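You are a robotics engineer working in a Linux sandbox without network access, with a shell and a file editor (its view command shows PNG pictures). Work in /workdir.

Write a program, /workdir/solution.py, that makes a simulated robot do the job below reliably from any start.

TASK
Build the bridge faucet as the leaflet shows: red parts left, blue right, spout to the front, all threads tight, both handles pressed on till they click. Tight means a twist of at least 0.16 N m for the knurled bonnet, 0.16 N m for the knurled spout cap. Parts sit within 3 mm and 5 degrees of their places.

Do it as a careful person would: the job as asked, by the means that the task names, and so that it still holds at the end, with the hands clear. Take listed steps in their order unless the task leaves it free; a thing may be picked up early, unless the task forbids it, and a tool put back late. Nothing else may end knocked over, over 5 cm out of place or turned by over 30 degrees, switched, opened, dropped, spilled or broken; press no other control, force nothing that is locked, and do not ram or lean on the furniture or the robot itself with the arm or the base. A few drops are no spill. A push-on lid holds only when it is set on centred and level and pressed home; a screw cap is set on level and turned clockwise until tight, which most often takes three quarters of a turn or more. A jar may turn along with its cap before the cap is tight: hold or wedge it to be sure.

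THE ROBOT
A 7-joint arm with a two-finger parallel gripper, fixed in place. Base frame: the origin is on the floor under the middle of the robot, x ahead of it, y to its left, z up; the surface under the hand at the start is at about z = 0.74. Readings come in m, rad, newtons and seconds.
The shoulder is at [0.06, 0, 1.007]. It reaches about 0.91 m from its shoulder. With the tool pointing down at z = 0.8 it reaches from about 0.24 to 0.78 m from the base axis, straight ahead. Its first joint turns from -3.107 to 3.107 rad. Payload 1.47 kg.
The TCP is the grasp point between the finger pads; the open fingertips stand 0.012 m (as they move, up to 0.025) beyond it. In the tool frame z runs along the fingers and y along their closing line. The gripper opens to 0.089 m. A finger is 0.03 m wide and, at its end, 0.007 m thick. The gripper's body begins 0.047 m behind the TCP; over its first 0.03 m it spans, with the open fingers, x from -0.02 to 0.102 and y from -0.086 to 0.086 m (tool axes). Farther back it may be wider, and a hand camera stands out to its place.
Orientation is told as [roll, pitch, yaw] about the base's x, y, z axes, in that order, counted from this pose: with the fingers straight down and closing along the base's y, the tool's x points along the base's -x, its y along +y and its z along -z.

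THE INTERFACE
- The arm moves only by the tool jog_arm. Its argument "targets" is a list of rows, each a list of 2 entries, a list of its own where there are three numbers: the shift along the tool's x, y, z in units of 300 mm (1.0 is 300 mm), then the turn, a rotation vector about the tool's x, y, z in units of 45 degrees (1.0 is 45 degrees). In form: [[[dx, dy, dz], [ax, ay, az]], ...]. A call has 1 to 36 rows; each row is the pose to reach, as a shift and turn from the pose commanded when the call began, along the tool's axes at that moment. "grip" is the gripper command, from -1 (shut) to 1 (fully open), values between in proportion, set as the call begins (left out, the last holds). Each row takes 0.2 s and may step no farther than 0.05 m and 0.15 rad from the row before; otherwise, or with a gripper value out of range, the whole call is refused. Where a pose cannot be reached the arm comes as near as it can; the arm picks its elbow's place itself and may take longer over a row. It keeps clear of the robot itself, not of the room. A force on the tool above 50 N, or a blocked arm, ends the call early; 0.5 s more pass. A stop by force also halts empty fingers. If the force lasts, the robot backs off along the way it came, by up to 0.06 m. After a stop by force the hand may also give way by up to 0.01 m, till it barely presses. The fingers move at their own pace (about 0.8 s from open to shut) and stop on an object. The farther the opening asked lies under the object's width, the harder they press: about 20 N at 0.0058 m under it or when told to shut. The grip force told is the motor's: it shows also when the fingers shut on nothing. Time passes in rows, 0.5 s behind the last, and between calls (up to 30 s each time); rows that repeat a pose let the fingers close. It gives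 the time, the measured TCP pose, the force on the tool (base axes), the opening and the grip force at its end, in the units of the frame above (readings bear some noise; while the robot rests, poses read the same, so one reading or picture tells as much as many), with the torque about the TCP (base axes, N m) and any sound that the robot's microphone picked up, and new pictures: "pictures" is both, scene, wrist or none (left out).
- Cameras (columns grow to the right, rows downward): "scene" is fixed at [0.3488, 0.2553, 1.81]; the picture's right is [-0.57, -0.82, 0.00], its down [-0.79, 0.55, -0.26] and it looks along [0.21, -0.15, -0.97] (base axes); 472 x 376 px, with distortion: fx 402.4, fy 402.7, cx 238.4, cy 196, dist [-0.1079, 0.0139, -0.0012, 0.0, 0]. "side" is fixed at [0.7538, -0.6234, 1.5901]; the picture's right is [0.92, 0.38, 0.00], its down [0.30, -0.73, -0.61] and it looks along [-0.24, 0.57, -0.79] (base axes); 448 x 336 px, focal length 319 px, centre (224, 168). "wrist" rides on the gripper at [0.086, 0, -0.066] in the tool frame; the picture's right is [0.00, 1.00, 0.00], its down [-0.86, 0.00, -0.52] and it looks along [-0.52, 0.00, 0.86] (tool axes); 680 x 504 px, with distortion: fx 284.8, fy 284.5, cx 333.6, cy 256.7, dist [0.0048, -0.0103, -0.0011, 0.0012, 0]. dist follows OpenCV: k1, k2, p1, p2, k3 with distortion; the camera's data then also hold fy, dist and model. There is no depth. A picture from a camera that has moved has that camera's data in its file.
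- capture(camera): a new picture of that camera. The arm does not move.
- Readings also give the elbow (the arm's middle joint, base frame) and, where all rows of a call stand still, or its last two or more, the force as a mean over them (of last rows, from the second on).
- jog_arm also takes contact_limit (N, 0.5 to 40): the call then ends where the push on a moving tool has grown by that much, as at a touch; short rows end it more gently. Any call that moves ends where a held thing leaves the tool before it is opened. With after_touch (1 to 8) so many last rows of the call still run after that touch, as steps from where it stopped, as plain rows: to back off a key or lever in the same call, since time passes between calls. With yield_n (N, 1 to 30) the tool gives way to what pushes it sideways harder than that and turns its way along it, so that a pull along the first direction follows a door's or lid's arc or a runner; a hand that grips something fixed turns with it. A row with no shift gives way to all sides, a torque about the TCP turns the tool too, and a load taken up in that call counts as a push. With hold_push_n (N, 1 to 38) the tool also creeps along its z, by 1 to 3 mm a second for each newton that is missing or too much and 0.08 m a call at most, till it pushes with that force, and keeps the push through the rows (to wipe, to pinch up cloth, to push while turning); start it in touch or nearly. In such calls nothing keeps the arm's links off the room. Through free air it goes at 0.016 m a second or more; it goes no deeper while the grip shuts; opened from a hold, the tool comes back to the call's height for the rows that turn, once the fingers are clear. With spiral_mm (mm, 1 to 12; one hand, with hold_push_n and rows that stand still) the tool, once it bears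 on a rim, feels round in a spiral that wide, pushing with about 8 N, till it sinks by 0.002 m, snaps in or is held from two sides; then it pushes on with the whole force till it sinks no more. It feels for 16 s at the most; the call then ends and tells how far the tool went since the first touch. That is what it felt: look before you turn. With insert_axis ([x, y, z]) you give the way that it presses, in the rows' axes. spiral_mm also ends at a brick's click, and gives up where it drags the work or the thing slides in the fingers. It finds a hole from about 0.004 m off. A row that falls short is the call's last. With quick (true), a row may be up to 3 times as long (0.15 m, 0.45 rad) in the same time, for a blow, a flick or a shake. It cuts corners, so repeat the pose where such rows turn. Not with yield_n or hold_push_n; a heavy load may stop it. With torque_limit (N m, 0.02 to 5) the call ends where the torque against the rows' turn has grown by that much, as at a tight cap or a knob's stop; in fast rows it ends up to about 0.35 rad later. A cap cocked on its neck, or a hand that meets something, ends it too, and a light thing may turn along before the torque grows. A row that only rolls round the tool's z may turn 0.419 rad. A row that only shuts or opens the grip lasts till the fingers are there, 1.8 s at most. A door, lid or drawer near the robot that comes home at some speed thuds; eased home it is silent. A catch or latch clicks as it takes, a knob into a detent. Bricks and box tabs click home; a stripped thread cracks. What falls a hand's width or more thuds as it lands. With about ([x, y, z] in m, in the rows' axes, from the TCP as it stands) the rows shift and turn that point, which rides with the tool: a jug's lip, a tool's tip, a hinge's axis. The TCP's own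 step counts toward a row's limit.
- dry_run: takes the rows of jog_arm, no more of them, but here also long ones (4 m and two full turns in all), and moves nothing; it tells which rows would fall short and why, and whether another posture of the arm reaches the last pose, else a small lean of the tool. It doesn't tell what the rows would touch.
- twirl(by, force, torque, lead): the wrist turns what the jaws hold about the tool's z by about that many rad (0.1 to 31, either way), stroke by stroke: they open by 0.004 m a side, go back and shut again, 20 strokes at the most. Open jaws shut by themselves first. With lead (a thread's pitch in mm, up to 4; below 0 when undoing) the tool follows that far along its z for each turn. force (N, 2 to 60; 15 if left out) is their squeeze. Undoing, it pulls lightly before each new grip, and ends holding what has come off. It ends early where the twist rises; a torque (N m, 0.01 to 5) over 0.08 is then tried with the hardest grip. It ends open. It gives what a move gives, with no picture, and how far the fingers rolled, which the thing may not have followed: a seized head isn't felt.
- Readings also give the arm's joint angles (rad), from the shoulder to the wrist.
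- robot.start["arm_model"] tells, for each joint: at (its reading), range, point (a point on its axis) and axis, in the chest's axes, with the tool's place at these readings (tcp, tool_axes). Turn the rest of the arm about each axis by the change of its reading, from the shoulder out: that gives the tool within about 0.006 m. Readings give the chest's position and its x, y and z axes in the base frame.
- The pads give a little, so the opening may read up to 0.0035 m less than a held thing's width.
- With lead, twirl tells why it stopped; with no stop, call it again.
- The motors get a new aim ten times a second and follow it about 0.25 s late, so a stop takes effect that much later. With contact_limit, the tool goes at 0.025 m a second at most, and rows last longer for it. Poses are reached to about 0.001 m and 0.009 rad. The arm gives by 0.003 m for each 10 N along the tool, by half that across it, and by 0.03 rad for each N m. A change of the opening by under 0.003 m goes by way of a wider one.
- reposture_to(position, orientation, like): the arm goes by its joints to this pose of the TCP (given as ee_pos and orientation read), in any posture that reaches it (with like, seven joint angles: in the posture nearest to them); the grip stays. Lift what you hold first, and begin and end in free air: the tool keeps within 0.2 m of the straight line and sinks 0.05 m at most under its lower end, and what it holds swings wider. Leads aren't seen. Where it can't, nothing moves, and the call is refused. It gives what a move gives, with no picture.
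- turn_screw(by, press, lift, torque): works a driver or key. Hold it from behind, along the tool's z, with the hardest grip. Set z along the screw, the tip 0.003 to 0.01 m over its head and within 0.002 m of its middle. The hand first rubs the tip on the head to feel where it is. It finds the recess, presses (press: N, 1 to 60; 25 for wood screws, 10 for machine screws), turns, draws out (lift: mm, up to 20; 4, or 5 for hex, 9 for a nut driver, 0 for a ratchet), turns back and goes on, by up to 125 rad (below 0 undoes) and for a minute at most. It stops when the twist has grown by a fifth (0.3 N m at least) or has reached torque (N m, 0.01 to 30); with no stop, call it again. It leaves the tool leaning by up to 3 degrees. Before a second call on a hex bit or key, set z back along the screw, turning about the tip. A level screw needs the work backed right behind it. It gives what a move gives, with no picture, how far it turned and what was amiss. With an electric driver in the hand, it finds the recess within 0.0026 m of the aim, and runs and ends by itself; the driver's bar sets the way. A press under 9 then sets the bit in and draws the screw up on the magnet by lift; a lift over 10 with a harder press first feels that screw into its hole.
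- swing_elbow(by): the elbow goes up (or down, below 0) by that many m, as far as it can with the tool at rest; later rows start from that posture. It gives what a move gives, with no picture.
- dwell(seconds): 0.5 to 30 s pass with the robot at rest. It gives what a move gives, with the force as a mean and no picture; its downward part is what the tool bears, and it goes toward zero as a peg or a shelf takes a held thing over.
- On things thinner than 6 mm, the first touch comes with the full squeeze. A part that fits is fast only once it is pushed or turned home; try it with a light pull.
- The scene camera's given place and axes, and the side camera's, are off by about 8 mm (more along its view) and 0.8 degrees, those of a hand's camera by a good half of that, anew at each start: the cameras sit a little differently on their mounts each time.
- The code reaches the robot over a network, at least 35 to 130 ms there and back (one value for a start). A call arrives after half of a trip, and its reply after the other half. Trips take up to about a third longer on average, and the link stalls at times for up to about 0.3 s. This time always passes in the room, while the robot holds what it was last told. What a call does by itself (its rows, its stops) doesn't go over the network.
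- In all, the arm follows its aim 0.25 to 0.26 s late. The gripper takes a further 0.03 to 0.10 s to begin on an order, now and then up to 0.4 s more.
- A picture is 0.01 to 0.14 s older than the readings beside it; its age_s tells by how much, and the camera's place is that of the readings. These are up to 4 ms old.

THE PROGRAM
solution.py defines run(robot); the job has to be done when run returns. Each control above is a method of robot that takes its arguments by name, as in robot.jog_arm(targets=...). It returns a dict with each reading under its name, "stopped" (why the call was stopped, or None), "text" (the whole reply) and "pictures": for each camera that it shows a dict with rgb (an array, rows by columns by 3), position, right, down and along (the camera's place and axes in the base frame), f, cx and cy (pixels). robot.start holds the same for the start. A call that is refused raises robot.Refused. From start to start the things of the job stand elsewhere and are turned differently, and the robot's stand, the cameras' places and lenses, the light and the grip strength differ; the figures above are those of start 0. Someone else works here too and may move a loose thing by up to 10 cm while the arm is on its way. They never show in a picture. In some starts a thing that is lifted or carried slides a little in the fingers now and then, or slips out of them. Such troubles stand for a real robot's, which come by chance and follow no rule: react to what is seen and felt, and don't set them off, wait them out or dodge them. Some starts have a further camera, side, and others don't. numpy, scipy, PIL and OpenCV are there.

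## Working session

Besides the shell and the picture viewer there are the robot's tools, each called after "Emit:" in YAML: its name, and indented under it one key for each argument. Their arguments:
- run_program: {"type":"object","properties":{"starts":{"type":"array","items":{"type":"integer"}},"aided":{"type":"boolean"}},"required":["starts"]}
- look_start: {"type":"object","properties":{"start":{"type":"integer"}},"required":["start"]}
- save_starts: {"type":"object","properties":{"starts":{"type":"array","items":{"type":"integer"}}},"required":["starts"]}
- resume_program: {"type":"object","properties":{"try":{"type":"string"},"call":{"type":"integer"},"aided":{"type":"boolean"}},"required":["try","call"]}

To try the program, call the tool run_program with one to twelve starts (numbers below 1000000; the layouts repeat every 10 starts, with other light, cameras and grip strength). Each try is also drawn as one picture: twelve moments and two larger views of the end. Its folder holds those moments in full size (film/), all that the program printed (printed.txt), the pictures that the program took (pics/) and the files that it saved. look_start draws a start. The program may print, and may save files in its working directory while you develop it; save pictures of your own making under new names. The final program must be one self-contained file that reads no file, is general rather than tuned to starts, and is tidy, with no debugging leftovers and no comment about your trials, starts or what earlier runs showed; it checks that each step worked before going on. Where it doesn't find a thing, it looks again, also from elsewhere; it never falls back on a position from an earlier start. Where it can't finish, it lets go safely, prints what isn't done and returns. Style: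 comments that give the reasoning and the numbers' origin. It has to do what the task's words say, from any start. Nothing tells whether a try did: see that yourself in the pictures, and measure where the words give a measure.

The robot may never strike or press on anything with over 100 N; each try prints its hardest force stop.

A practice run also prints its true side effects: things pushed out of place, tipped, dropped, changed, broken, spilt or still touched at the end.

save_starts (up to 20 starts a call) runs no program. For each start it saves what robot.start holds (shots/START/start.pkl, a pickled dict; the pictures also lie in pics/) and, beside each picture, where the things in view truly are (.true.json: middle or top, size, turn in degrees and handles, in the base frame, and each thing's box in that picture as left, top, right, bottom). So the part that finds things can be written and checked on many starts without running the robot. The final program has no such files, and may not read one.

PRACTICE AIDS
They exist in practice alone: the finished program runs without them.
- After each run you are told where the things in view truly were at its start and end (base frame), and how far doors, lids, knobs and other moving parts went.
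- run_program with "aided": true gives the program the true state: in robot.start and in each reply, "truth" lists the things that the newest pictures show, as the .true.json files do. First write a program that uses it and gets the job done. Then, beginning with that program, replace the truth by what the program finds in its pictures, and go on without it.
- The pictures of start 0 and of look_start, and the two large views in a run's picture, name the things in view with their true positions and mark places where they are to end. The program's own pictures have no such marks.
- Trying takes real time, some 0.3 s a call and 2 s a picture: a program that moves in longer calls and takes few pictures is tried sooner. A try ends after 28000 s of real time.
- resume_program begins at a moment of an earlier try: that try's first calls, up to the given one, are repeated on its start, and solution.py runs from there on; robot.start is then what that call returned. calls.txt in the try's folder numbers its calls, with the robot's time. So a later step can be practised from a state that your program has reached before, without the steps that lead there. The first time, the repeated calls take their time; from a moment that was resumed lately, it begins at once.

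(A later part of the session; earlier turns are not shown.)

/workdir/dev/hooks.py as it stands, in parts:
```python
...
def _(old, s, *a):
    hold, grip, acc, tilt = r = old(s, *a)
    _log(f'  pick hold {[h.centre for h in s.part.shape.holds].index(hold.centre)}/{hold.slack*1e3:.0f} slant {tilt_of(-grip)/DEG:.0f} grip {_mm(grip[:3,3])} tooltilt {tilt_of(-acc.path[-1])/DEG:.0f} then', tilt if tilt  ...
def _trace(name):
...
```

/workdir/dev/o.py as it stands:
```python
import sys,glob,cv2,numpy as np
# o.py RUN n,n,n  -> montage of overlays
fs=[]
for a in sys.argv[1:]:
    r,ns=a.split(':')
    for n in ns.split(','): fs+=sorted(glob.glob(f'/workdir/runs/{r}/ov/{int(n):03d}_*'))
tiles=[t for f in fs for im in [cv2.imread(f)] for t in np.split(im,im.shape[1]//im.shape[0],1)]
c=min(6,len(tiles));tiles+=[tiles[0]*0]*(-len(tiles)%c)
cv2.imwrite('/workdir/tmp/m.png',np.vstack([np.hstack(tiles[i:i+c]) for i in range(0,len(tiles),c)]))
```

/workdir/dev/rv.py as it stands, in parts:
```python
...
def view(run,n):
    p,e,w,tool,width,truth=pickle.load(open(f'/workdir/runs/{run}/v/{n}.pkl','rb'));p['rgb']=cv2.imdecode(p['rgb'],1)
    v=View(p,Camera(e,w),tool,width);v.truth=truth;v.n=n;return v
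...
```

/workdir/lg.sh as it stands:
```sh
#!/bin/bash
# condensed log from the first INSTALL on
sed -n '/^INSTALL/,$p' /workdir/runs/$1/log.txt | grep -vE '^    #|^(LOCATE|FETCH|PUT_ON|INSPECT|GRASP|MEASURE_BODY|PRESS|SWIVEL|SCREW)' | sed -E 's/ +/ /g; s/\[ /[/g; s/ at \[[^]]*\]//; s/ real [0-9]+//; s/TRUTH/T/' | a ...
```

```bash
cd /workdir; for s in 0 1 4 5; do echo "== $s"; ./lg.sh 018_start$s | grep -E 'tighten|TROUBLE|pick|fixed faucet' | sed -E 's/^[0-9;]*//; s/ grip \[[^]]*\]//; s/fixed faucet body v\[[^]]*\]/B/; s/tilt 0.[0-9] T //; s/ tilt 0//; s/pick hold /P/' | tr '\n' '|'; echo; ./lg.sh 018_start$s | grep -c held; done
```

```text
== 0
 P0/16 slant 10 tooltilt 10 then None| P0/16 slant 10 tooltilt 10 then None| P0/16 slant 0 tooltilt 0 then None| tighten 8 0.23 grip 20.3| B 0.89 d[1.6 0.1 -0.3] dyaw -0.1| P0/16 slant 0 tooltilt 0 then None| tighten 11 0.23 grip 17.8| B 0.87 d[1.8 -0. -0.3] dyaw -0.2| P0/16 slant 0 tooltilt 0 then None| P0/16 slant 0 tooltilt 2 then None| P0/16 slant 90 tooltilt 25 then None| tighten 17 0.23 grip 20.0| B 0.87 d[2.1 0. -0.3] dyaw -0.1| P0/16 slant 0 tooltilt 0 then None| P0/16 slant 0 tooltilt 0 then None|
30
== 1
 P0/16 slant 0 tooltilt 0 then None| P0/16 slant 0 tooltilt 0 then None| P0/16 slant 0 tooltilt 0 then None| tighten 7 0.23 grip 23.4| B 0.89 d[0.8 1. 0.3] dyaw 0.2| P0/16 slant 0 tooltilt 23 then None| tighten 4 0.25 grip 23.6| B 0.88 d[1.1 0.8 0.3] dyaw 0.2| P0/16 slant 0 tooltilt 0 then None| P0/16 slant 0 tooltilt 2 then None| P0/16 slant 0 tooltilt 0 then None|TROUBLE it is no longer there| B 0.89 d[1.1 0.6 0.3] dyaw -0.3| P0/16 slant 0 tooltilt 0 then None| tighten 6 0.23 grip 24.2| B 0.85 d[0.4 1.3 0.3] dyaw 0.4| P0/16 slant 0 tooltilt 0 then None| P0/16 slant 0 tooltilt 0 then None|
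27
== 4
 P0/16 slant 20 tooltilt 20 then None| P0/16 slant 0 tooltilt 0 then None| P0/16 slant 0 tooltilt 0 then None| tighten 22 0.24 grip 23.6| B 0.92 d[-0.4 1.1 -0.6] dyaw -0.5| P0/16 slant 0 tooltilt 0 then None| tighten 9 0.23 grip 28.1| B 0.93 d[-0.5 0.9 -0.6] dyaw -0.3| P0/16 slant 0 tooltilt 0 then None| P0/16 slant 0 tooltilt 2 then None| P0/16 slant 0 tooltilt 0 then None| tighten 6 0.23 grip 28.0| B 0.93 d[-0.8 0.6 -0.6] dyaw -0.4| P0/16 slant 0 tooltilt 0 then None| P0/16 slant 20 tooltilt 20 then None| P0/16 slant 0 tooltilt 2 then None|
28
== 5
 P0/16 slant 0 tooltilt 0 then None| P0/16 slant 0 tooltilt 0 then None| P0/16 slant 100 tooltilt 52 then 90| P0/16 slant 80 tooltilt 22 then None| tighten 10 0.24 grip 21.9| B 0.93 d[-0.9 0.1 -0.1] dyaw 0.2| P0/16 slant 0 tooltilt 0 then None| tighten 8 0.26 grip 21.9| B 0.93 d[-0.9 0.3 -0.1] dyaw 0.2| P0/16 slant 0 tooltilt 0 then None| P0/16 slant 0 tooltilt 2 then None| P0/16 slant 0 tooltilt 0 then None| tighten 0 0.00 grip 21.3| tighten 28 0.24 grip 21.6| B 0.91 d[-1.1 0.5 -0.1] dyaw 0.5| P0/16 slant 10 tooltilt 10 then None| P0/16 slant 0 tooltilt 0 then None|
24
```

Emit:
run_program:
  starts: [20,21,22,23,24,25,26,27,28,29,30,31]
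  aided: true

```text
start 20: the program ran to its end; ended at 1320 s after 692 calls; force stops 0; side effects: none; picture: runs/019_start20/film.png
truly, at the start (base frame, m): faucet body on its granite slab middle [0.67, 0.083, 0.829], turned 126.0 degrees; red cartridge middle [0.728, -0.282, 0.791], turned -109.0 degrees; blue cartridge middle [0.722, 0.309, 0.791], turned -99.0 degrees; porcelain collar middle [0.524, 0.306, 0.761], turned -34.0 degrees; swan neck spout middle [0.536, -0.272, 0.815], turned -19.0 degrees; knurled bonnet middle [0.478, 0.11, 0.757], turned 77.0 degrees; hot handle middle [0.667, 0.366, 0.769], turned 70.0 degrees; knurled bonnet middle [0.493, -0.116, 0.757], turned -78.0 degrees; cold handle middle [0.636, -0.386, 0.769], turned -114.0 degrees; knurled spout cap middle [0.423, 0.423, 0.752], turned 73.0 degrees; spout board middle [0.604, -0.303, 0.764], turned -109.0 degrees
truly, at the end (base frame, m): faucet body on its granite slab middle [0.67, 0.083, 0.829], turned 126.0 degrees; red cartridge middle [0.711, -0.011, 0.874], turned -79.0 degrees; blue cartridge middle [0.594, 0.151, 0.874], turned -103.0 degrees; porcelain collar middle [0.653, 0.07, 0.859], turned -62.0 degrees; swan neck spout middle [0.708, 0.108, 0.928], turned 125.0 degrees; knurled bonnet middle [0.594, 0.151, 0.864], turned 67.0 degrees; hot handle middle [0.711, -0.011, 0.908], turned 36.0 degrees; knurled bonnet middle [0.711, -0.011, 0.864], turned -36.0 degrees; cold handle middle [0.594, 0.151, 0.908], turned -54.0 degrees; knurled spout cap middle [0.652, 0.07, 0.925], turned -41.0 degrees
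left bonnet: it is no longer there
The faucet is built.

start 21: the program ran to its end; ended at 1306 s after 705 calls; force stops 0; side effects: none; picture: runs/019_start21/film.png
truly, at the start (base frame, m): faucet body on its granite slab middle [0.483, -0.075, 0.829], turned -3.0 degrees; red cartridge middle [0.707, -0.281, 0.791], turned -99.0 degrees; blue cartridge middle [0.725, 0.229, 0.791], turned -87.0 degrees; porcelain collar middle [0.636, 0.291, 0.761], turned -26.0 degrees; swan neck spout middle [0.516, -0.303, 0.815], turned -9.0 degrees; knurled bonnet middle [0.546, 0.422, 0.763], turned 129.0 degrees; hot handle middle [0.662, 0.17, 0.769], turned -100.0 degrees; knurled bonnet middle [0.657, -0.289, 0.771], turned -78.0 degrees; cold handle middle [0.61, -0.382, 0.769], turned -99.0 degrees; knurled spout cap middle [0.516, 0.124, 0.758], turned -88.0 degrees; spout board middle [0.589, -0.323, 0.764], turned -99.0 degrees
truly, at the end (base frame, m): faucet body on its granite slab middle [0.483, -0.075, 0.829], turned -3.0 degrees; red cartridge middle [0.385, -0.048, 0.874], turned -79.0 degrees; blue cartridge middle [0.584, -0.058, 0.874], turned -109.0 degrees; porcelain collar middle [0.484, -0.054, 0.859], turned -117.0 degrees; swan neck spout middle [0.482, -0.12, 0.928], turned -3.0 degrees; knurled bonnet middle [0.584, -0.059, 0.864], turned 43.0 degrees; hot handle middle [0.385, -0.048, 0.908], turned -93.0 degrees; knurled bonnet middle [0.385, -0.048, 0.864], turned -61.0 degrees; cold handle middle [0.584, -0.059, 0.908], turned -93.0 degrees; knurled spout cap middle [0.485, -0.053, 0.925], turned 143.0 degrees
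collar: it slipped in the fingers or out of them
The faucet is built.

start 22: the program ran to its end; ended at 1334 s after 704 calls; force stops 0; side effects: none; picture: runs/019_start22/film.png
truly, at the start (base frame, m): faucet body on its granite slab middle [0.493, -0.136, 0.829], turned 154.0 degrees; red cartridge middle [0.679, -0.377, 0.791], turned -101.0 degrees; blue cartridge middle [0.702, 0.176, 0.791], turned -101.0 degrees; porcelain collar middle [0.692, -0.062, 0.747], turned -66.0 degrees; swan neck spout middle [0.487, -0.393, 0.815], turned -11.0 degrees; knurled bonnet middle [0.567, 0.182, 0.771], turned -68.0 degrees; hot handle middle [0.767, 0.031, 0.755], turned -134.0 degrees; knurled bonnet middle [0.787, -0.162, 0.757], turned -178.0 degrees; cold handle middle [0.594, -0.468, 0.769], turned -18.0 degrees; knurled spout cap middle [0.645, 0.056, 0.758], turned 134.0 degrees; spout board middle [0.559, -0.415, 0.764], turned -101.0 degrees
truly, at the end (base frame, m): faucet body on its granite slab middle [0.493, -0.136, 0.829], turned 154.0 degrees; red cartridge middle [0.572, -0.2, 0.874], turned -97.0 degrees; blue cartridge middle [0.393, -0.111, 0.874], turned -122.0 degrees; porcelain collar middle [0.483, -0.155, 0.859], turned -91.0 degrees; swan neck spout middle [0.512, -0.095, 0.928], turned 154.0 degrees; knurled bonnet middle [0.573, -0.2, 0.864], turned -87.0 degrees; hot handle middle [0.573, -0.2, 0.908], turned 64.0 degrees; knurled bonnet middle [0.393, -0.111, 0.864], turned -16.0 degrees; cold handle middle [0.393, -0.111, 0.908], turned -26.0 degrees; knurled spout cap middle [0.483, -0.155, 0.925], turned 148.0 degrees
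spout cap: it is no longer there
The faucet is built.

start 23: the program ran to its end; ended at 1272 s after 702 calls; force stops 0; side effects: faucet spout is still touched; picture: runs/019_start23/film.png
truly, at the start (base frame, m): faucet body on its granite slab middle [0.613, 0.001, 0.829], turned -84.0 degrees; red cartridge middle [0.74, -0.296, 0.791], turned -105.0 degrees; blue cartridge middle [0.673, 0.28, 0.791], turned -97.0 degrees; porcelain collar middle [0.465, 0.045, 0.747], turned 38.0 degrees; swan neck spout middle [0.548, -0.299, 0.815], turned -15.0 degrees; knurled bonnet middle [0.512, 0.455, 0.771], turned 159.0 degrees; hot handle middle [0.66, 0.414, 0.769], turned 2.0 degrees; knurled bonnet middle [0.485, -0.31, 0.771], turned -150.0 degrees; cold handle middle [0.658, -0.362, 0.769], turned 126.0 degrees; knurled spout cap middle [0.739, 0.168, 0.758], turned -54.0 degrees; collar board middle [0.571, 0.353, 0.753], turned -97.0 degrees
truly, at the end (base frame, m): faucet body on its granite slab middle [0.612, 0.001, 0.829], turned -84.0 degrees; red cartridge middle [0.624, 0.103, 0.874], turned -74.0 degrees; blue cartridge middle [0.645, -0.096, 0.874], turned -131.0 degrees; porcelain collar middle [0.635, 0.004, 0.859], turned 38.0 degrees; swan neck spout middle [0.568, -0.001, 0.93], turned -86.0 degrees; knurled bonnet middle [0.645, -0.096, 0.864], turned 113.0 degrees; hot handle middle [0.624, 0.103, 0.908], turned 6.0 degrees; knurled bonnet middle [0.624, 0.103, 0.864], turned 52.0 degrees; cold handle middle [0.645, -0.096, 0.908], turned -173.0 degrees; knurled spout cap middle [0.634, 0.004, 0.925], turned -83.0 degrees; spout board middle [0.619, -0.325, 0.764], turned -105.0 degrees; leaflet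 middle [0.927, 0.109, 0.873], turned -89.0 degrees; collar board middle [0.571, 0.353, 0.753], turned -97.0 degrees
last look at the spout: a move ended early: stopped in row 4: the force on the tool changed by as much as was asked; the commanded pose now lies on the row's line, as far along as the tool got
last look at the spout: a move ended early: stopped in row 3: the force on the tool changed by as much as was asked; the commanded pose now lies on the row's line, as far along as the tool got
last look at the spout: a move ended early: stopped in row 3: the force on the tool changed by as much as was asked; the commanded pose now lies on the row's line, as far along as the tool got
last look at the spout: a move ended early: stopped in row 3: the force on the tool changed by as much as was asked; the commanded pose now lies on the row's line, as far along as the tool got
last look at the spout: a move ended early: stopped in row 3: the force on the tool changed by as much as was asked; the commanded pose now lies on the row's line, as far along as the tool got
last look at the spout: a move ended early: stopped in row 3: the force on the tool changed by as much as was asked; the commanded pose now lies on the row's line, as far along as the tool got
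moving clear: a move ended early: stopped in row 3: the force on the tool changed by as much as was asked; the commanded pose now lies on the row's line, as far along as the tool got
Not done: last look at the spout.

start 24: the program ran to its end; ended at 1763 s after 1150 calls; force stops 0; side effects: none; picture: runs/019_start24/film.png
truly, at the start (base frame, m): faucet body on its granite slab middle [0.632, -0.165, 0.829], turned -88.0 degrees; red cartridge middle [0.744, -0.42, 0.791], turned -96.0 degrees; blue cartridge middle [0.73, 0.065, 0.791], turned -90.0 degrees; porcelain collar middle [0.473, -0.049, 0.747], turned 153.0 degrees; swan neck spout middle [0.555, -0.454, 0.815], turned -6.0 degrees; knurled bonnet middle [0.522, -0.212, 0.757], turned 103.0 degrees; hot handle middle [0.754, 0.157, 0.769], turned 102.0 degrees; knurled bonnet middle [0.737, -0.221, 0.757], turned 58.0 degrees; cold handle middle [0.637, -0.521, 0.769], turned 175.0 degrees; knurled spout cap middle [0.643, 0.266, 0.758], turned 87.0 degrees; collar board middle [0.62, 0.125, 0.753], turned -90.0 degrees
truly, at the end (base frame, m): faucet body on its granite slab middle [0.632, -0.165, 0.829], turned -88.0 degrees; red cartridge middle [0.651, -0.064, 0.874], turned -89.0 degrees; blue cartridge middle [0.657, -0.264, 0.874], turned -130.0 degrees; porcelain collar middle [0.654, -0.164, 0.859], turned 140.0 degrees; swan neck spout middle [0.412, -0.259, 0.753], turned 107.0 degrees; knurled bonnet middle [0.657, -0.264, 0.864], turned 109.0 degrees; hot handle middle [0.754, 0.157, 0.769], turned 102.0 degrees; knurled bonnet middle [0.651, -0.064, 0.864], turned 87.0 degrees; cold handle middle [0.637, -0.521, 0.769], turned 175.0 degrees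; knurled spout cap middle [0.643, 0.266, 0.758], turned 87.0 degrees
spout: it keeps catching on the way to its seat
spout: it keeps catching on the way to its seat
spout: it slipped in the fingers or out of them
spout: it keeps catching on the way to its seat
spout: it keeps catching on the way to its seat
spout: it keeps catching on the way to its seat
Not done: spout, spout cap, red handle, blue handle, last look at the spout.

start 25: the program ran to its end; ended at 1339 s after 708 calls; force stops 0; side effects: none; picture: runs/019_start25/film.png
truly, at the start (base frame, m): faucet body on its granite slab middle [0.64, -0.085, 0.829], turned -177.0 degrees; red cartridge middle [0.705, -0.246, 0.791], turned -94.0 degrees; blue cartridge middle [0.707, 0.301, 0.791], turned -97.0 degrees; porcelain collar middle [0.534, 0.066, 0.747], turned -16.0 degrees; swan neck spout middle [0.517, -0.287, 0.815], turned -4.0 degrees; knurled bonnet middle [0.72, 0.159, 0.759], turned 165.0 degrees; hot handle middle [0.649, 0.099, 0.755], turned -158.0 degrees; knurled bonnet middle [0.573, -0.206, 0.771], turned 79.0 degrees; cold handle middle [0.618, -0.356, 0.769], turned -94.0 degrees; knurled spout cap middle [0.736, 0.11, 0.758], turned -53.0 degrees
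truly, at the end (base frame, m): faucet body on its granite slab middle [0.64, -0.085, 0.829], turned -177.0 degrees; red cartridge middle [0.741, -0.1, 0.874], turned -83.0 degrees; blue cartridge middle [0.541, -0.112, 0.874], turned -135.0 degrees; porcelain collar middle [0.641, -0.107, 0.859], turned -40.0 degrees; swan neck spout middle [0.639, -0.04, 0.928], turned -178.0 degrees; knurled bonnet middle [0.741, -0.101, 0.864], turned 39.0 degrees; hot handle middle [0.741, -0.101, 0.908], turned -87.0 degrees; knurled bonnet middle [0.541, -0.113, 0.864], turned 101.0 degrees; cold handle middle [0.541, -0.113, 0.908], turned -87.0 degrees; knurled spout cap middle [0.641, -0.107, 0.925], turned -136.0 degrees
The faucet is built.

start 26: the program ran to its end; ended at 1233 s after 660 calls; force stops 0; side effects: faucet spout is still touched; picture: runs/019_start26/film.png
truly, at the start (base frame, m): faucet body on its granite slab middle [0.48, -0.012, 0.829], turned -105.0 degrees; red cartridge middle [0.739, -0.254, 0.791], turned -87.0 degrees; blue cartridge middle [0.712, 0.265, 0.791], turned -94.0 degrees; porcelain collar middle [0.698, 0.186, 0.747], turned 26.0 degrees; swan neck spout middle [0.557, -0.317, 0.815], turned 3.0 degrees; knurled bonnet middle [0.545, 0.438, 0.771], turned -129.0 degrees; hot handle middle [0.71, 0.387, 0.769], turned -66.0 degrees; knurled bonnet middle [0.67, -0.047, 0.757], turned -152.0 degrees; cold handle middle [0.657, -0.359, 0.769], turned 79.0 degrees; knurled spout cap middle [0.497, 0.247, 0.772], turned -118.0 degrees
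truly, at the end (base frame, m): faucet body on its granite slab middle [0.478, -0.012, 0.829], turned -104.0 degrees; red cartridge middle [0.525, 0.08, 0.874], turned -58.0 degrees; blue cartridge middle [0.475, -0.114, 0.874], turned -121.0 degrees; porcelain collar middle [0.499, -0.017, 0.859], turned -49.0 degrees; swan neck spout middle [0.438, 0.0, 0.932], turned -105.0 degrees; knurled bonnet middle [0.524, 0.08, 0.864], turned -146.0 degrees; hot handle middle [0.524, 0.08, 0.908], turned -104.0 degrees; knurled bonnet middle [0.475, -0.114, 0.864], turned -151.0 degrees; cold handle middle [0.475, -0.114, 0.908], turned 75.0 degrees; knurled spout cap middle [0.5, -0.017, 0.925], turned -137.0 degrees; collar board middle [0.606, 0.332, 0.753], turned -94.0 degrees; spout board middle [0.632, -0.32, 0.764], turned -87.0 degrees
last look at the spout: a move ended early: stopped in row 5: the force on the tool changed by as much as was asked; the commanded pose now lies on the row's line, as far along as the tool got
last look at the spout: a move ended early: stopped in row 3: the force on the tool changed by as much as was asked; the commanded pose now lies on the row's line, as far along as the tool got
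last look at the spout: a move ended early: stopped in row 3: the force on the tool changed by as much as was asked; the commanded pose now lies on the row's line, as far along as the tool got
last look at the spout: a move ended early: stopped in row 3: the force on the tool changed by as much as was asked; the commanded pose now lies on the row's line, as far along as the tool got
last look at the spout: a move ended early: stopped in row 3: the force on the tool changed by as much as was asked; the commanded pose now lies on the row's line, as far along as the tool got
last look at the spout: a move ended early: stopped in row 3: the force on the tool changed by as much as was asked; the commanded pose now lies on the row's line, as far along as the tool got
moving clear: a move ended early: stopped in row 3: the force on the tool changed by as much as was asked; the commanded pose now lies on the row's line, as far along as the tool got
Not done: last look at the spout.

start 27: the program ran to its end; ended at 1295 s after 725 calls; force stops 0; side effects: none; picture: runs/019_start27/film.png
truly, at the start (base frame, m): faucet body on its granite slab middle [0.583, 0.007, 0.829], turned -124.0 degrees; red cartridge middle [0.698, -0.24, 0.791], turned -92.0 degrees; blue cartridge middle [0.721, 0.267, 0.791], turned -86.0 degrees; porcelain collar middle [0.527, 0.431, 0.761], turned -36.0 degrees; swan neck spout middle [0.511, -0.286, 0.815], turned -2.0 degrees; knurled bonnet middle [0.71, 0.402, 0.771], turned -29.0 degrees; hot handle middle [0.633, 0.376, 0.769], turned -86.0 degrees; knurled bonnet middle [0.66, -0.188, 0.771], turned 91.0 degrees; cold handle middle [0.628, -0.323, 0.769], turned 170.0 degrees; knurled spout cap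 middle [0.802, 0.272, 0.758], turned 78.0 degrees
truly, at the end (base frame, m): faucet body on its granite slab middle [0.583, 0.007, 0.829], turned -124.0 degrees; red cartridge middle [0.658, 0.077, 0.874], turned -61.0 degrees; blue cartridge middle [0.545, -0.088, 0.874], turned -109.0 degrees; porcelain collar middle [0.601, -0.005, 0.859], turned -83.0 degrees; swan neck spout middle [0.546, 0.033, 0.928], turned -124.0 degrees; knurled bonnet middle [0.545, -0.088, 0.864], turned -55.0 degrees; hot handle middle [0.657, 0.077, 0.908], turned -124.0 degrees; knurled bonnet middle [0.657, 0.077, 0.864], turned 129.0 degrees; cold handle middle [0.545, -0.088, 0.908], turned -124.0 degrees; knurled spout cap middle [0.601, -0.005, 0.925], turned 63.0 degrees
The faucet is built.

start 28: the program ran to its end; ended at 329 s after 179 calls; force stops 0; side effects: none; picture: runs/019_start28/film.png
truly, at the start (base frame, m): faucet body on its granite slab middle [0.482, 0.045, 0.829], turned -8.0 degrees; red cartridge middle [0.681, -0.263, 0.791], turned -89.0 degrees; blue cartridge middle [0.717, 0.267, 0.791], turned -86.0 degrees; porcelain collar middle [0.817, 0.311, 0.747], turned -52.0 degrees; swan neck spout middle [0.497, -0.32, 0.815], turned 1.0 degrees; knurled bonnet middle [0.457, 0.313, 0.771], turned 34.0 degrees; hot handle middle [0.709, 0.331, 0.769], turned -133.0 degrees; knurled bonnet middle [0.538, -0.081, 0.757], turned -96.0 degrees; cold handle middle [0.604, -0.38, 0.769], turned -89.0 degrees; knurled spout cap middle [0.496, 0.474, 0.752], turned 74.0 degrees; spout board middle [0.572, -0.326, 0.764], turned -89.0 degrees; collar board middle [0.603, 0.319, 0.753], turned -86.0 degrees
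truly, at the end (base frame, m): faucet body on its granite slab middle [0.482, 0.045, 0.829], turned -8.0 degrees; red cartridge middle [0.681, -0.263, 0.791], turned -89.0 degrees; blue cartridge middle [0.717, 0.267, 0.791], turned -86.0 degrees; porcelain collar middle [0.817, 0.311, 0.747], turned -52.0 degrees; swan neck spout middle [0.497, -0.32, 0.815], turned 1.0 degrees; knurled bonnet middle [0.457, 0.313, 0.771], turned 34.0 degrees; hot handle middle [0.709, 0.331, 0.769], turned -133.0 degrees; knurled bonnet middle [0.538, -0.081, 0.757], turned -96.0 degrees; cold handle middle [0.604, -0.38, 0.769], turned -89.0 degrees; knurled spout cap middle [0.496, 0.474, 0.752], turned 74.0 degrees
red cartridge: it is not to be seen
red cartridge: it is not to be seen
red cartridge: it is not to be seen
red cartridge: it is not to be seen
red cartridge: it is not to be seen
red cartridge: it is not to be seen
Not done: red cartridge, blue cartridge, left bonnet, right bonnet, collar, spout, spout cap, red handle, blue handle, last look at the spout.

start 29: the program ran to its end; ended at 1708 s after 970 calls; force stops 0; side effects: none; picture: runs/019_start29/film.png
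truly, at the start (base frame, m): faucet body on its granite slab middle [0.523, -0.133, 0.829], turned 158.0 degrees; red cartridge middle [0.695, -0.34, 0.791], turned -95.0 degrees; blue cartridge middle [0.709, 0.223, 0.791], turned -79.0 degrees; porcelain collar middle [0.496, 0.064, 0.747], turned -85.0 degrees; swan neck spout middle [0.506, -0.375, 0.815], turned -5.0 degrees; knurled bonnet middle [0.716, 0.078, 0.757], turned -87.0 degrees; hot handle middle [0.723, 0.297, 0.769], turned -95.0 degrees; knurled bonnet middle [0.599, -0.283, 0.771], turned 178.0 degrees; cold handle middle [0.607, -0.41, 0.769], turned -17.0 degrees; knurled spout cap middle [0.589, 0.053, 0.758], turned -130.0 degrees; spout board middle [0.58, -0.39, 0.764], turned -95.0 degrees
truly, at the end (base frame, m): faucet body on its granite slab middle [0.523, -0.133, 0.829], turned 159.0 degrees; red cartridge middle [0.608, -0.19, 0.874], turned -87.0 degrees; blue cartridge middle [0.422, -0.117, 0.874], turned -120.0 degrees; porcelain collar middle [0.515, -0.154, 0.859], turned -121.0 degrees; swan neck spout middle [0.54, -0.091, 0.928], turned 159.0 degrees; knurled bonnet middle [0.422, -0.117, 0.864], turned -105.0 degrees; hot handle middle [0.608, -0.19, 0.908], turned 159.0 degrees; knurled bonnet middle [0.608, -0.19, 0.864], turned -163.0 degrees; cold handle middle [0.422, -0.117, 0.908], turned -22.0 degrees; knurled spout cap middle [0.515, -0.153, 0.925], turned -117.0 degrees
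spout: it keeps catching on the way to its seat
The faucet is built.

start 30: the program ran to its end; ended at 1456 s after 778 calls; force stops 0; side effects: none; picture: runs/019_start30/film.png
truly, at the start (base frame, m): faucet body on its granite slab middle [0.67, 0.083, 0.829], turned 126.0 degrees; red cartridge middle [0.728, -0.282, 0.791], turned -109.0 degrees; blue cartridge middle [0.722, 0.309, 0.791], turned -99.0 degrees; porcelain collar middle [0.524, 0.306, 0.761], turned -34.0 degrees; swan neck spout middle [0.536, -0.272, 0.815], turned -19.0 degrees; knurled bonnet middle [0.478, 0.11, 0.757], turned 77.0 degrees; hot handle middle [0.667, 0.366, 0.769], turned 70.0 degrees; knurled bonnet middle [0.493, -0.116, 0.757], turned -78.0 degrees; cold handle middle [0.636, -0.386, 0.769], turned -114.0 degrees; knurled spout cap middle [0.423, 0.423, 0.752], turned 73.0 degrees; spout board middle [0.604, -0.303, 0.764], turned -109.0 degrees
truly, at the end (base frame, m): faucet body on its granite slab middle [0.67, 0.083, 0.829], turned 126.0 degrees; red cartridge middle [0.712, -0.011, 0.874], turned -80.0 degrees; blue cartridge middle [0.594, 0.151, 0.874], turned -99.0 degrees; porcelain collar middle [0.652, 0.069, 0.859], turned -65.0 degrees; swan neck spout middle [0.707, 0.109, 0.928], turned 126.0 degrees; knurled bonnet middle [0.712, -0.011, 0.864], turned 53.0 degrees; hot handle middle [0.712, -0.011, 0.908], turned 36.0 degrees; knurled bonnet middle [0.594, 0.151, 0.864], turned 14.0 degrees; cold handle middle [0.594, 0.151, 0.908], turned -54.0 degrees; knurled spout cap middle [0.653, 0.07, 0.925], turned -34.0 degrees
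spout cap: no place to lay it down
The faucet is built.

start 31: the program ran to its end; ended at 1205 s after 612 calls; force stops 0; side effects: faucet spout is still touched; picture: runs/019_start31/film.png
truly, at the start (base frame, m): faucet body on its granite slab middle [0.483, -0.075, 0.829], turned -3.0 degrees; red cartridge middle [0.707, -0.281, 0.791], turned -99.0 degrees; blue cartridge middle [0.725, 0.229, 0.791], turned -87.0 degrees; porcelain collar middle [0.636, 0.291, 0.761], turned -26.0 degrees; swan neck spout middle [0.516, -0.303, 0.815], turned -9.0 degrees; knurled bonnet middle [0.546, 0.422, 0.763], turned 129.0 degrees; hot handle middle [0.662, 0.17, 0.769], turned -100.0 degrees; knurled bonnet middle [0.657, -0.289, 0.771], turned -78.0 degrees; cold handle middle [0.61, -0.382, 0.769], turned -99.0 degrees; knurled spout cap middle [0.516, 0.124, 0.758], turned -88.0 degrees; spout board middle [0.589, -0.323, 0.764], turned -99.0 degrees
truly, at the end (base frame, m): faucet body on its granite slab middle [0.483, -0.075, 0.829], turned -3.0 degrees; red cartridge middle [0.384, -0.048, 0.874], turned -79.0 degrees; blue cartridge middle [0.585, -0.059, 0.874], turned -109.0 degrees; porcelain collar middle [0.485, -0.053, 0.859], turned -72.0 degrees; swan neck spout middle [0.482, -0.118, 0.932], turned -3.0 degrees; knurled bonnet middle [0.584, -0.058, 0.864], turned 42.0 degrees; hot handle middle [0.385, -0.048, 0.908], turned -93.0 degrees; knurled bonnet middle [0.385, -0.048, 0.864], turned -61.0 degrees; cold handle middle [0.584, -0.058, 0.908], turned -93.0 degrees; knurled spout cap middle [0.484, -0.053, 0.925], turned 145.0 degrees; spout board middle [0.589, -0.323, 0.764], turned -99.0 degrees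; leaflet middle [0.909, -0.129, 0.873], turned -96.0 degrees
last look at the spout: a move ended early: stopped in row 4: the force on the tool changed by as much as was asked; the commanded pose now lies on the row's line, as far along as the tool got
last look at the spout: a move ended early: stopped in row 3: the force on the tool changed by as much as was asked; the commanded pose now lies on the row's line, as far along as the tool got
last look at the spout: a move ended early: stopped in row 3: the force on the tool changed by as much as was asked; the commanded pose now lies on the row's line, as far along as the tool got
last look at the spout: a move ended early: stopped in row 3: the force on the tool changed by as much as was asked; the commanded pose now lies on the row's line, as far along as the tool got
last look at the spout: a move ended early: stopped in row 3: the force on the tool changed by as much as was asked; the commanded pose now lies on the row's line, as far along as the tool got
last look at the spout: a move ended early: stopped in row 3: the force on the tool changed by as much as was asked; the commanded pose now lies on the row's line, as far along as the tool got
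moving clear: a move ended early: stopped in row 3: the force on the tool changed by as much as was asked; the commanded pose now lies on the row's line, as far along as the tool got
Not done: last look at the spout.
```

```bash
cd /workdir; for s in 23 26 31; do ./lg.sh 019_start$s | grep -E 'fixed spout v' | cut -c1-140; done; echo; grep -vE '^    #' runs/019_start28/log.txt | head -24 | sed -E 's/ +/ /g' | cut -c1-150; ./lg.sh 019_start24 | sed -n '/^INSTALL.* spout$/,$p' | sed -E 's/ held//; s/tilt //g; s/dyaw //' | cut -c1-130 | head -22
```

```text
 fixed spout v[83, 84, 85] 0.91 tilt 2.4 T d[-0.9 -0.8 -2.3] tilt 2 dyaw 0.1 seat [-0.5 0.4 127.3] spin -0.2
 fixed spout v[121, 122, 123] 0.75 tilt 2.4 T d[0.3 -0.9 -1.6] tilt 2 dyaw 0.7 seat [-0.5 0.6 128. ] spin -1.9
 fixed spout v[83, 84, 85] 1.00 tilt 1.2 T d[-0.4 1.1 -2.2] tilt 2 dyaw 0.7 seat [-0.2 -0.1 126.3] spin 0.3
 fixed spout v[122, 123, 124] 0.69 tilt 3.5 T d[-0.5 1.3 -1.8] tilt 2 dyaw 0.2 seat [-0.1 1.9 129.3] spin 0.0
 fixed spout v[82, 83, 84] 0.94 tilt 1.6 T d[1.5 0.1 -1.8] tilt 2 dyaw 0.5 seat [0.2 1. 126.6] spin 0.7
 fixed spout v[119, 120, 121] 0.79 tilt 2.7 T d[0.6 0.2 -1.1] tilt 2 dyaw 0.6 seat [1.1 0.9 128.6] spin 0.3

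LEARN_SCENE #0 real 0
SURVEY #0 real 0
 fixed faucet body v[1, 2, 3, 4, 5, 6] 0.68 at [481.2 67.6 -5. ] tilt 0.0 TRUTH d[ 2.3 44.9 -5. ] tilt 0 dyaw -179.9
 fixed faucet body v[1, 2, 3, 4, 5, 6] 0.71 at [483.7 68.2 0.8] tilt 0.0 TRUTH d[ 4.8 45.5 0.8] tilt 0 dyaw -180.0
 fixed faucet body v[7, 8, 9, 10] 0.73 at [483.9 67.9 -1.1] tilt 0.0 TRUTH d[-1.2 0.6 -1.1] tilt 0 dyaw 0.0
 loose spout v[1, 2, 3, 4, 5, 6] 0.02 at [ 495.3 -454.9 17.2] tilt 3.3 TRUTH d[ -0.8 -66.5 0.3] tilt 2 dyaw 179.7
 loose red handle v[5, 6, 4] 0.98 at [707.9 332.1 13.6] tilt 0.0 TRUTH d[-1.1 1.1 -0.4] tilt 0 dyaw 0.5
 loose red handle v[2] 0.24 at [ 315.7 -817. -0.4] tilt 0.0 TRUTH d[ -393.3 -1148. -14.4] tilt 0 dyaw -34.9
 loose blue handle v[5, 4, 6] 0.06 at [717.2 282.5 13.6] tilt 0.0 TRUTH d[113.2 662.5 -0.4] tilt 0 dyaw 8.7
 loose red cartridge v[2] 0.51 at [ 329.1 -792.2 9.3] tilt 88.1 TRUTH d[-363.7 -564.2 -40.5] tilt 0
 loose blue cartridge v[5, 4, 6] 0.74 at [716.8 267.5 13.6] tilt 0.0 TRUTH d[-0.2 0.5 -0.4] tilt 0
 loose left bonnet v[6, 5, 1] 0.14 at [503.9 456.4 -0.4] tilt 0.0 TRUTH d[ 46.9 143.4 -14.4] tilt 0
 loose left bonnet v[6, 1] 0.87 at [456.5 314.2 13.6] tilt 0.0 TRUTH d[-0.5 1.2 -0.4] tilt 0
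 loose left bonnet v[1, 4, 3] 0.70 at [537. -80.1 -0.4] tilt 0.0 TRUTH d[-1. 0.9 -0.4] tilt 0
 loose right bonnet v[6, 5, 1] 0.14 at [503.9 456.4 -0.4] tilt 0.0 TRUTH d[ 46.9 143.4 -14.4] tilt 0
 loose right bonnet v[1, 4, 3] 0.70 at [537. -80.1 -0.4] tilt 0.0 TRUTH d[-1. 0.9 -0.4] tilt 0
 loose spout cap v[6, 5, 1] 0.66 at [495.4 474.8 6.4] tilt 42.9 TRUTH d[ 1. -11.4 7.5] tilt 114
 loose collar v[5, 4, 1] 0.45 at [824.8 142.9 13.5] tilt 82.8 TRUTH d[ 14.8 -168.4 7.4] tilt 0
 loose collar v[3, 4, 2] 0.32 at [ 838.6 -172.7 19. ] tilt 80.8 TRUTH d[ 14.7 -484.2 13.1] tilt 0
 loose collar v[5, 4, 6] 1.22 at [816. 312.3 -0.4] tilt 0.0 TRUTH d[-1. 1.3 -0.4] tilt 0
 loose collar v[4, 3, 5] 0.49 at [ 826.3 -130.5 18.7] tilt 84.7 TRUTH d[ 15.7 -438.8 12.4] tilt 0
 loose collar v[1, 4, 5] 0.47 at [490.8 13.9 21.6] tilt 0.0 TRUTH d[-326.2 -297.1 21.6] tilt 0
INSTALL #24 real 133 red cartridge
LOCATE #24 real 133 red cartridge
INSTALL #407 spout
 loose spout v[72, 73, 74] 1.09 2.1 T d[1.1 0.3 -2. ] 2 0.7
 pick hold 0/16 slant 0 grip [-0. -65. 91.] tool2 then None
2; v76 0.00 1.8 T d[1.2 -0.3 -2.1] 2 0.7 moved [0.2 0.1 -0.2] 0.1
 v77 0.00 0.2 T d[1.2 -1.5 -4.9] 0 0.1 moved [-0.6 -0.2 3.4] -0.4 seat [0.1 -0. 199.5] spin 0.1
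7; v78 0.00 0.4 T d[1.4 -1.6 -4.7] 1 0.2 moved [-0.9 -0.2 0.6] -0.6 seat [-1.2 -1. 161.5] spin 0.3
 v79 0.00 0.4 T d[1.3 -1.6 -4.7] 1 0.3 moved [-0.8 -0.2 0.5] -0.5 seat [-1.3 -1. 161.6] spin 0.3
 v80 0.00 0.3 T d[1.3 -1.5 -5.2] 1 0.3 moved [-0.6 -0.2 0.4] -0.4 seat [-0.3 0. 165.2] spin 0.3
 v81 0.00 0.5 T d[0.9 -0.6 -5. ] 1 0.7 moved [-1. -0.2 0.6] -0.7 seat [-0.9 -0.6 162.1] spin -0.2
 v82 0.00 0.3 T d[1.7 -0.6 -5.2] 1 0.7 moved [-1. -0.1 0.7] -0.7 seat [-0.7 -0.5 162.1] spin -0.2
 v83 0.00 0.1 T d[1.4 -1.3 -4.6] 1 0.6 moved [-0.7 0. 0.5] -0.5 seat [0.2 0.3 166. ] spin -0.3
6; v84 0.00 0.1 T d[1.1 -1.2 -4.8] 1 0.2 moved [-0.7 -0.1 0.4] -0.5 seat [-0.7 -0.9 161.8] spin 0.3
 v85 0.00 0.2 T d[0.9 -0.9 -5. ] 2 0.9 moved [-0.8 -0. 0.5] -0.6 seat [-0.4 -0.9 161.8] spin -0.1
 v86 0.00 0.2 T d[1.7 -0.7 -5.1] 2 1.1 moved [-0.8 -0.3 0.5] -0.5 seat [0.2 -0.1 165.7] spin 0.1
 v87 0.00 0.1 T d[1.3 -1.2 -4.8] 2 1.1 moved [-0.9 -0.3 0.6] -0.6 seat [-0.3 -0.7 161.9] spin 0.1
 v88 0.00 0.0 T d[1.4 -1.1 -4.7] 2 1.1 moved [-1. -0.3 0.7] -0.7 seat [-0.4 -0.6 161.9] spin 0.1
 v89 0.00 0.2 T d[1.3 -1. -5. ] 2 1.0 moved [-0.7 -0.1 0.5] -0.5 seat [-0.4 -0.5 165.8] spin 0.0
 v90 0.00 0.2 T d[1.1 -0.6 -5.3] 2 1.0 moved [-0.8 -0.2 0.5] -0.6 seat [0.2 0.3 162.6] spin 0.1
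 v91 0.00 0.1 T d[1.1 -1.4 -5.2] 2 0.7 moved [-0.5 0.2 0.3] -0.3 seat [0.4 -0.1 162.4] spin -0.3
 v92 0.00 0.2 T d[1.2 -1.3 -4.8] 2 0.8 moved [-0.7 -0.1 0.5] -0.5 seat [0.1 -0.1 166.6] spin -0.1
14; v93 0.00 0.1 T d[1.8 -1.5 -4.8] 2 0.9 moved [-0.5 -0.2 0.3] -0.4 seat [1.3 -0.2 161.9] spin -0.1
 v94 0.00 0.3 T d[1.4 -1.2 -5.3] 3 0.9 moved [-0.3 -0.1 0.1] -0.2 seat [1. -0.3 161.7] spin -0.1
```

```bash
cd /workdir && python3 - <<'EOF'
import sys; sys.path.insert(0,'dev')
from rv import *
T=[]
for n in (1,2,3):
    v=view('019_start28',n);c=v.colours
    T.append(np.vstack([v.rgb,(np.dstack([np.maximum(c['red'],c['brass']),np.maximum(c['brass'],c['board']*.5),c['blue']])*255).astype(np.uint8)]))
print(v.camera.wood)
cv2.imwrite('tmp/m2.png',cv2.resize(np.hstack(T)[...,::-1],None,fx=.65,fy=.65,interpolation=cv2.INTER_AREA))
EOF
python3 dev/o.py 019_start24:77,78,83,89,94,99; ./lg.sh 019_start24 | sed -n '/^INSTALL.* spout$/,$p' | grep -E -A4 'pick' | sed -E 's/ held//; s/tilt //g; s/dyaw //' | cut -c1-130 | tail -32
```

```text
[0. 0.]
7; v78 0.00 0.4 T d[1.4 -1.6 -4.7] 1 0.2 moved [-0.9 -0.2 0.6] -0.6 seat [-1.2 -1. 161.5] spin 0.3
 v79 0.00 0.4 T d[1.3 -1.6 -4.7] 1 0.3 moved [-0.8 -0.2 0.5] -0.5 seat [-1.3 -1. 161.6] spin 0.3
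--
 pick hold 1/16 slant 40 grip [18.5 -62. 70. ] tool55 then None
1; v133 0.00 98.4 T d[-0. -2.6 -1.3] 93 -14.4 moved [4. -0.1 -2.4] 4.0
 v134 0.00 0.4 T d[0.7 1.2 -1.5] 5 0.5 moved [0.1 -0.1 -0.1] -0.1 seat [-0.5 -0.2 233.1] spin -0.1
4; v135 0.00 0.2 T d[1. 1.2 -1.5] 5 0.1 moved [0.3 -0.1 -0.1] -0.0 seat [-0.6 0.3 168.3] spin -0.6
 v136 0.00 0.2 T d[1.3 1.1 -0.9] 5 0.2 moved [0.3 -0.1 -0.1] 0.0 seat [-0.7 0.3 171.6] spin -0.5
--
 pick hold 1/16 slant 60 grip [20.1 -62. 63.2] tool33 then None
2; v177 0.00 89.8 T d[3. -0.3 -1.7] 94 73.8 moved [-0.6 -0.2 2.4] -3.2
TROUBLE it slipped in the fingers or out of them
RECOVER #748
 fixed faucet body v[178, 179, 180, 181] 0.72 0.0 T d[1.9 -1. -0.1] 0 -0.3
--
 pick hold 1/16 slant 50 grip [19.6 -62. 66.7] tool42 then None
1; v189 0.00 92.5 T d[3.3 -1.1 -1.6] 93 19.3 moved [1.1 -0.1 -0.4] 0.3
 v190 0.00 0.2 T d[0.7 0.5 -2.7] 1 -1.7 moved [0. -0. -0.] -0.1 seat [-0.1 -0.4 248.8] spin -0.4
5; v191 0.00 0.3 T d[1.2 0.3 -2.7] 1 -1.2 moved [0.2 -0. 0. ] -0.0 seat [0.3 0.4 166.2] spin 0.1
 v192 0.00 0.3 T d[0.8 0.6 -2.2] 1 -1.3 moved [0.2 -0. -0. ] -0.0 seat [0.8 -0.2 170.5] spin 0.0
--
 pick hold 1/16 slant 30 grip [16.8 -62. 73.1] tool63 then None
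2; v243 0.00 96.7 T d[0.6 -2.4 -0.8] 93 -8.1 moved [4.2 -0. -1.7] 3.9
 v244 0.00 0.1 T d[1. 0.3 -1.5] 3 -0.3 moved [-0.2 -0. -0. ] -0.2 seat [0.6 0.9 227.1] spin -0.2
3; v245 0.00 0.3 T d[1. -0.1 -1.4] 3 -0.5 moved [0.3 -0.1 -0. ] 0.0 seat [0.3 -0.2 168. ] spin -0.5
 v246 0.00 0.2 T d[0.3 0.7 -1.6] 3 -0.5 moved [0.4 -0.1 -0.1] 0.0 seat [-0.5 0.1 171.7] spin -0.5
--
 pick hold 1/16 slant 40 grip [18.5 -62. 70. ] tool54 then None
6; v291 0.00 97.7 T d[1.1 -3.2 -1.1] 93 -13.5 moved [3.8 -0.1 -2.4] 3.9
 v292 0.00 4.0 T d[0.9 -1.6 -0.7] 4 1.6 moved [3.9 -0. -2.6] 4.1 seat [3. -0.4 232.9] spin -0.2
 v293 0.00 0.1 T d[1.2 -1.1 -0.7] 8 1.8 moved [0.3 -0. -0.1] 0.0 seat [0. -0.9 184. ] spin -0.0
 v294 0.00 0.1 T d[0.4 -1.2 -1.2] 8 1.8 moved [0.2 -0. 0. ] -0.0 seat [-0.1 0.3 184.5] spin 0.0
```

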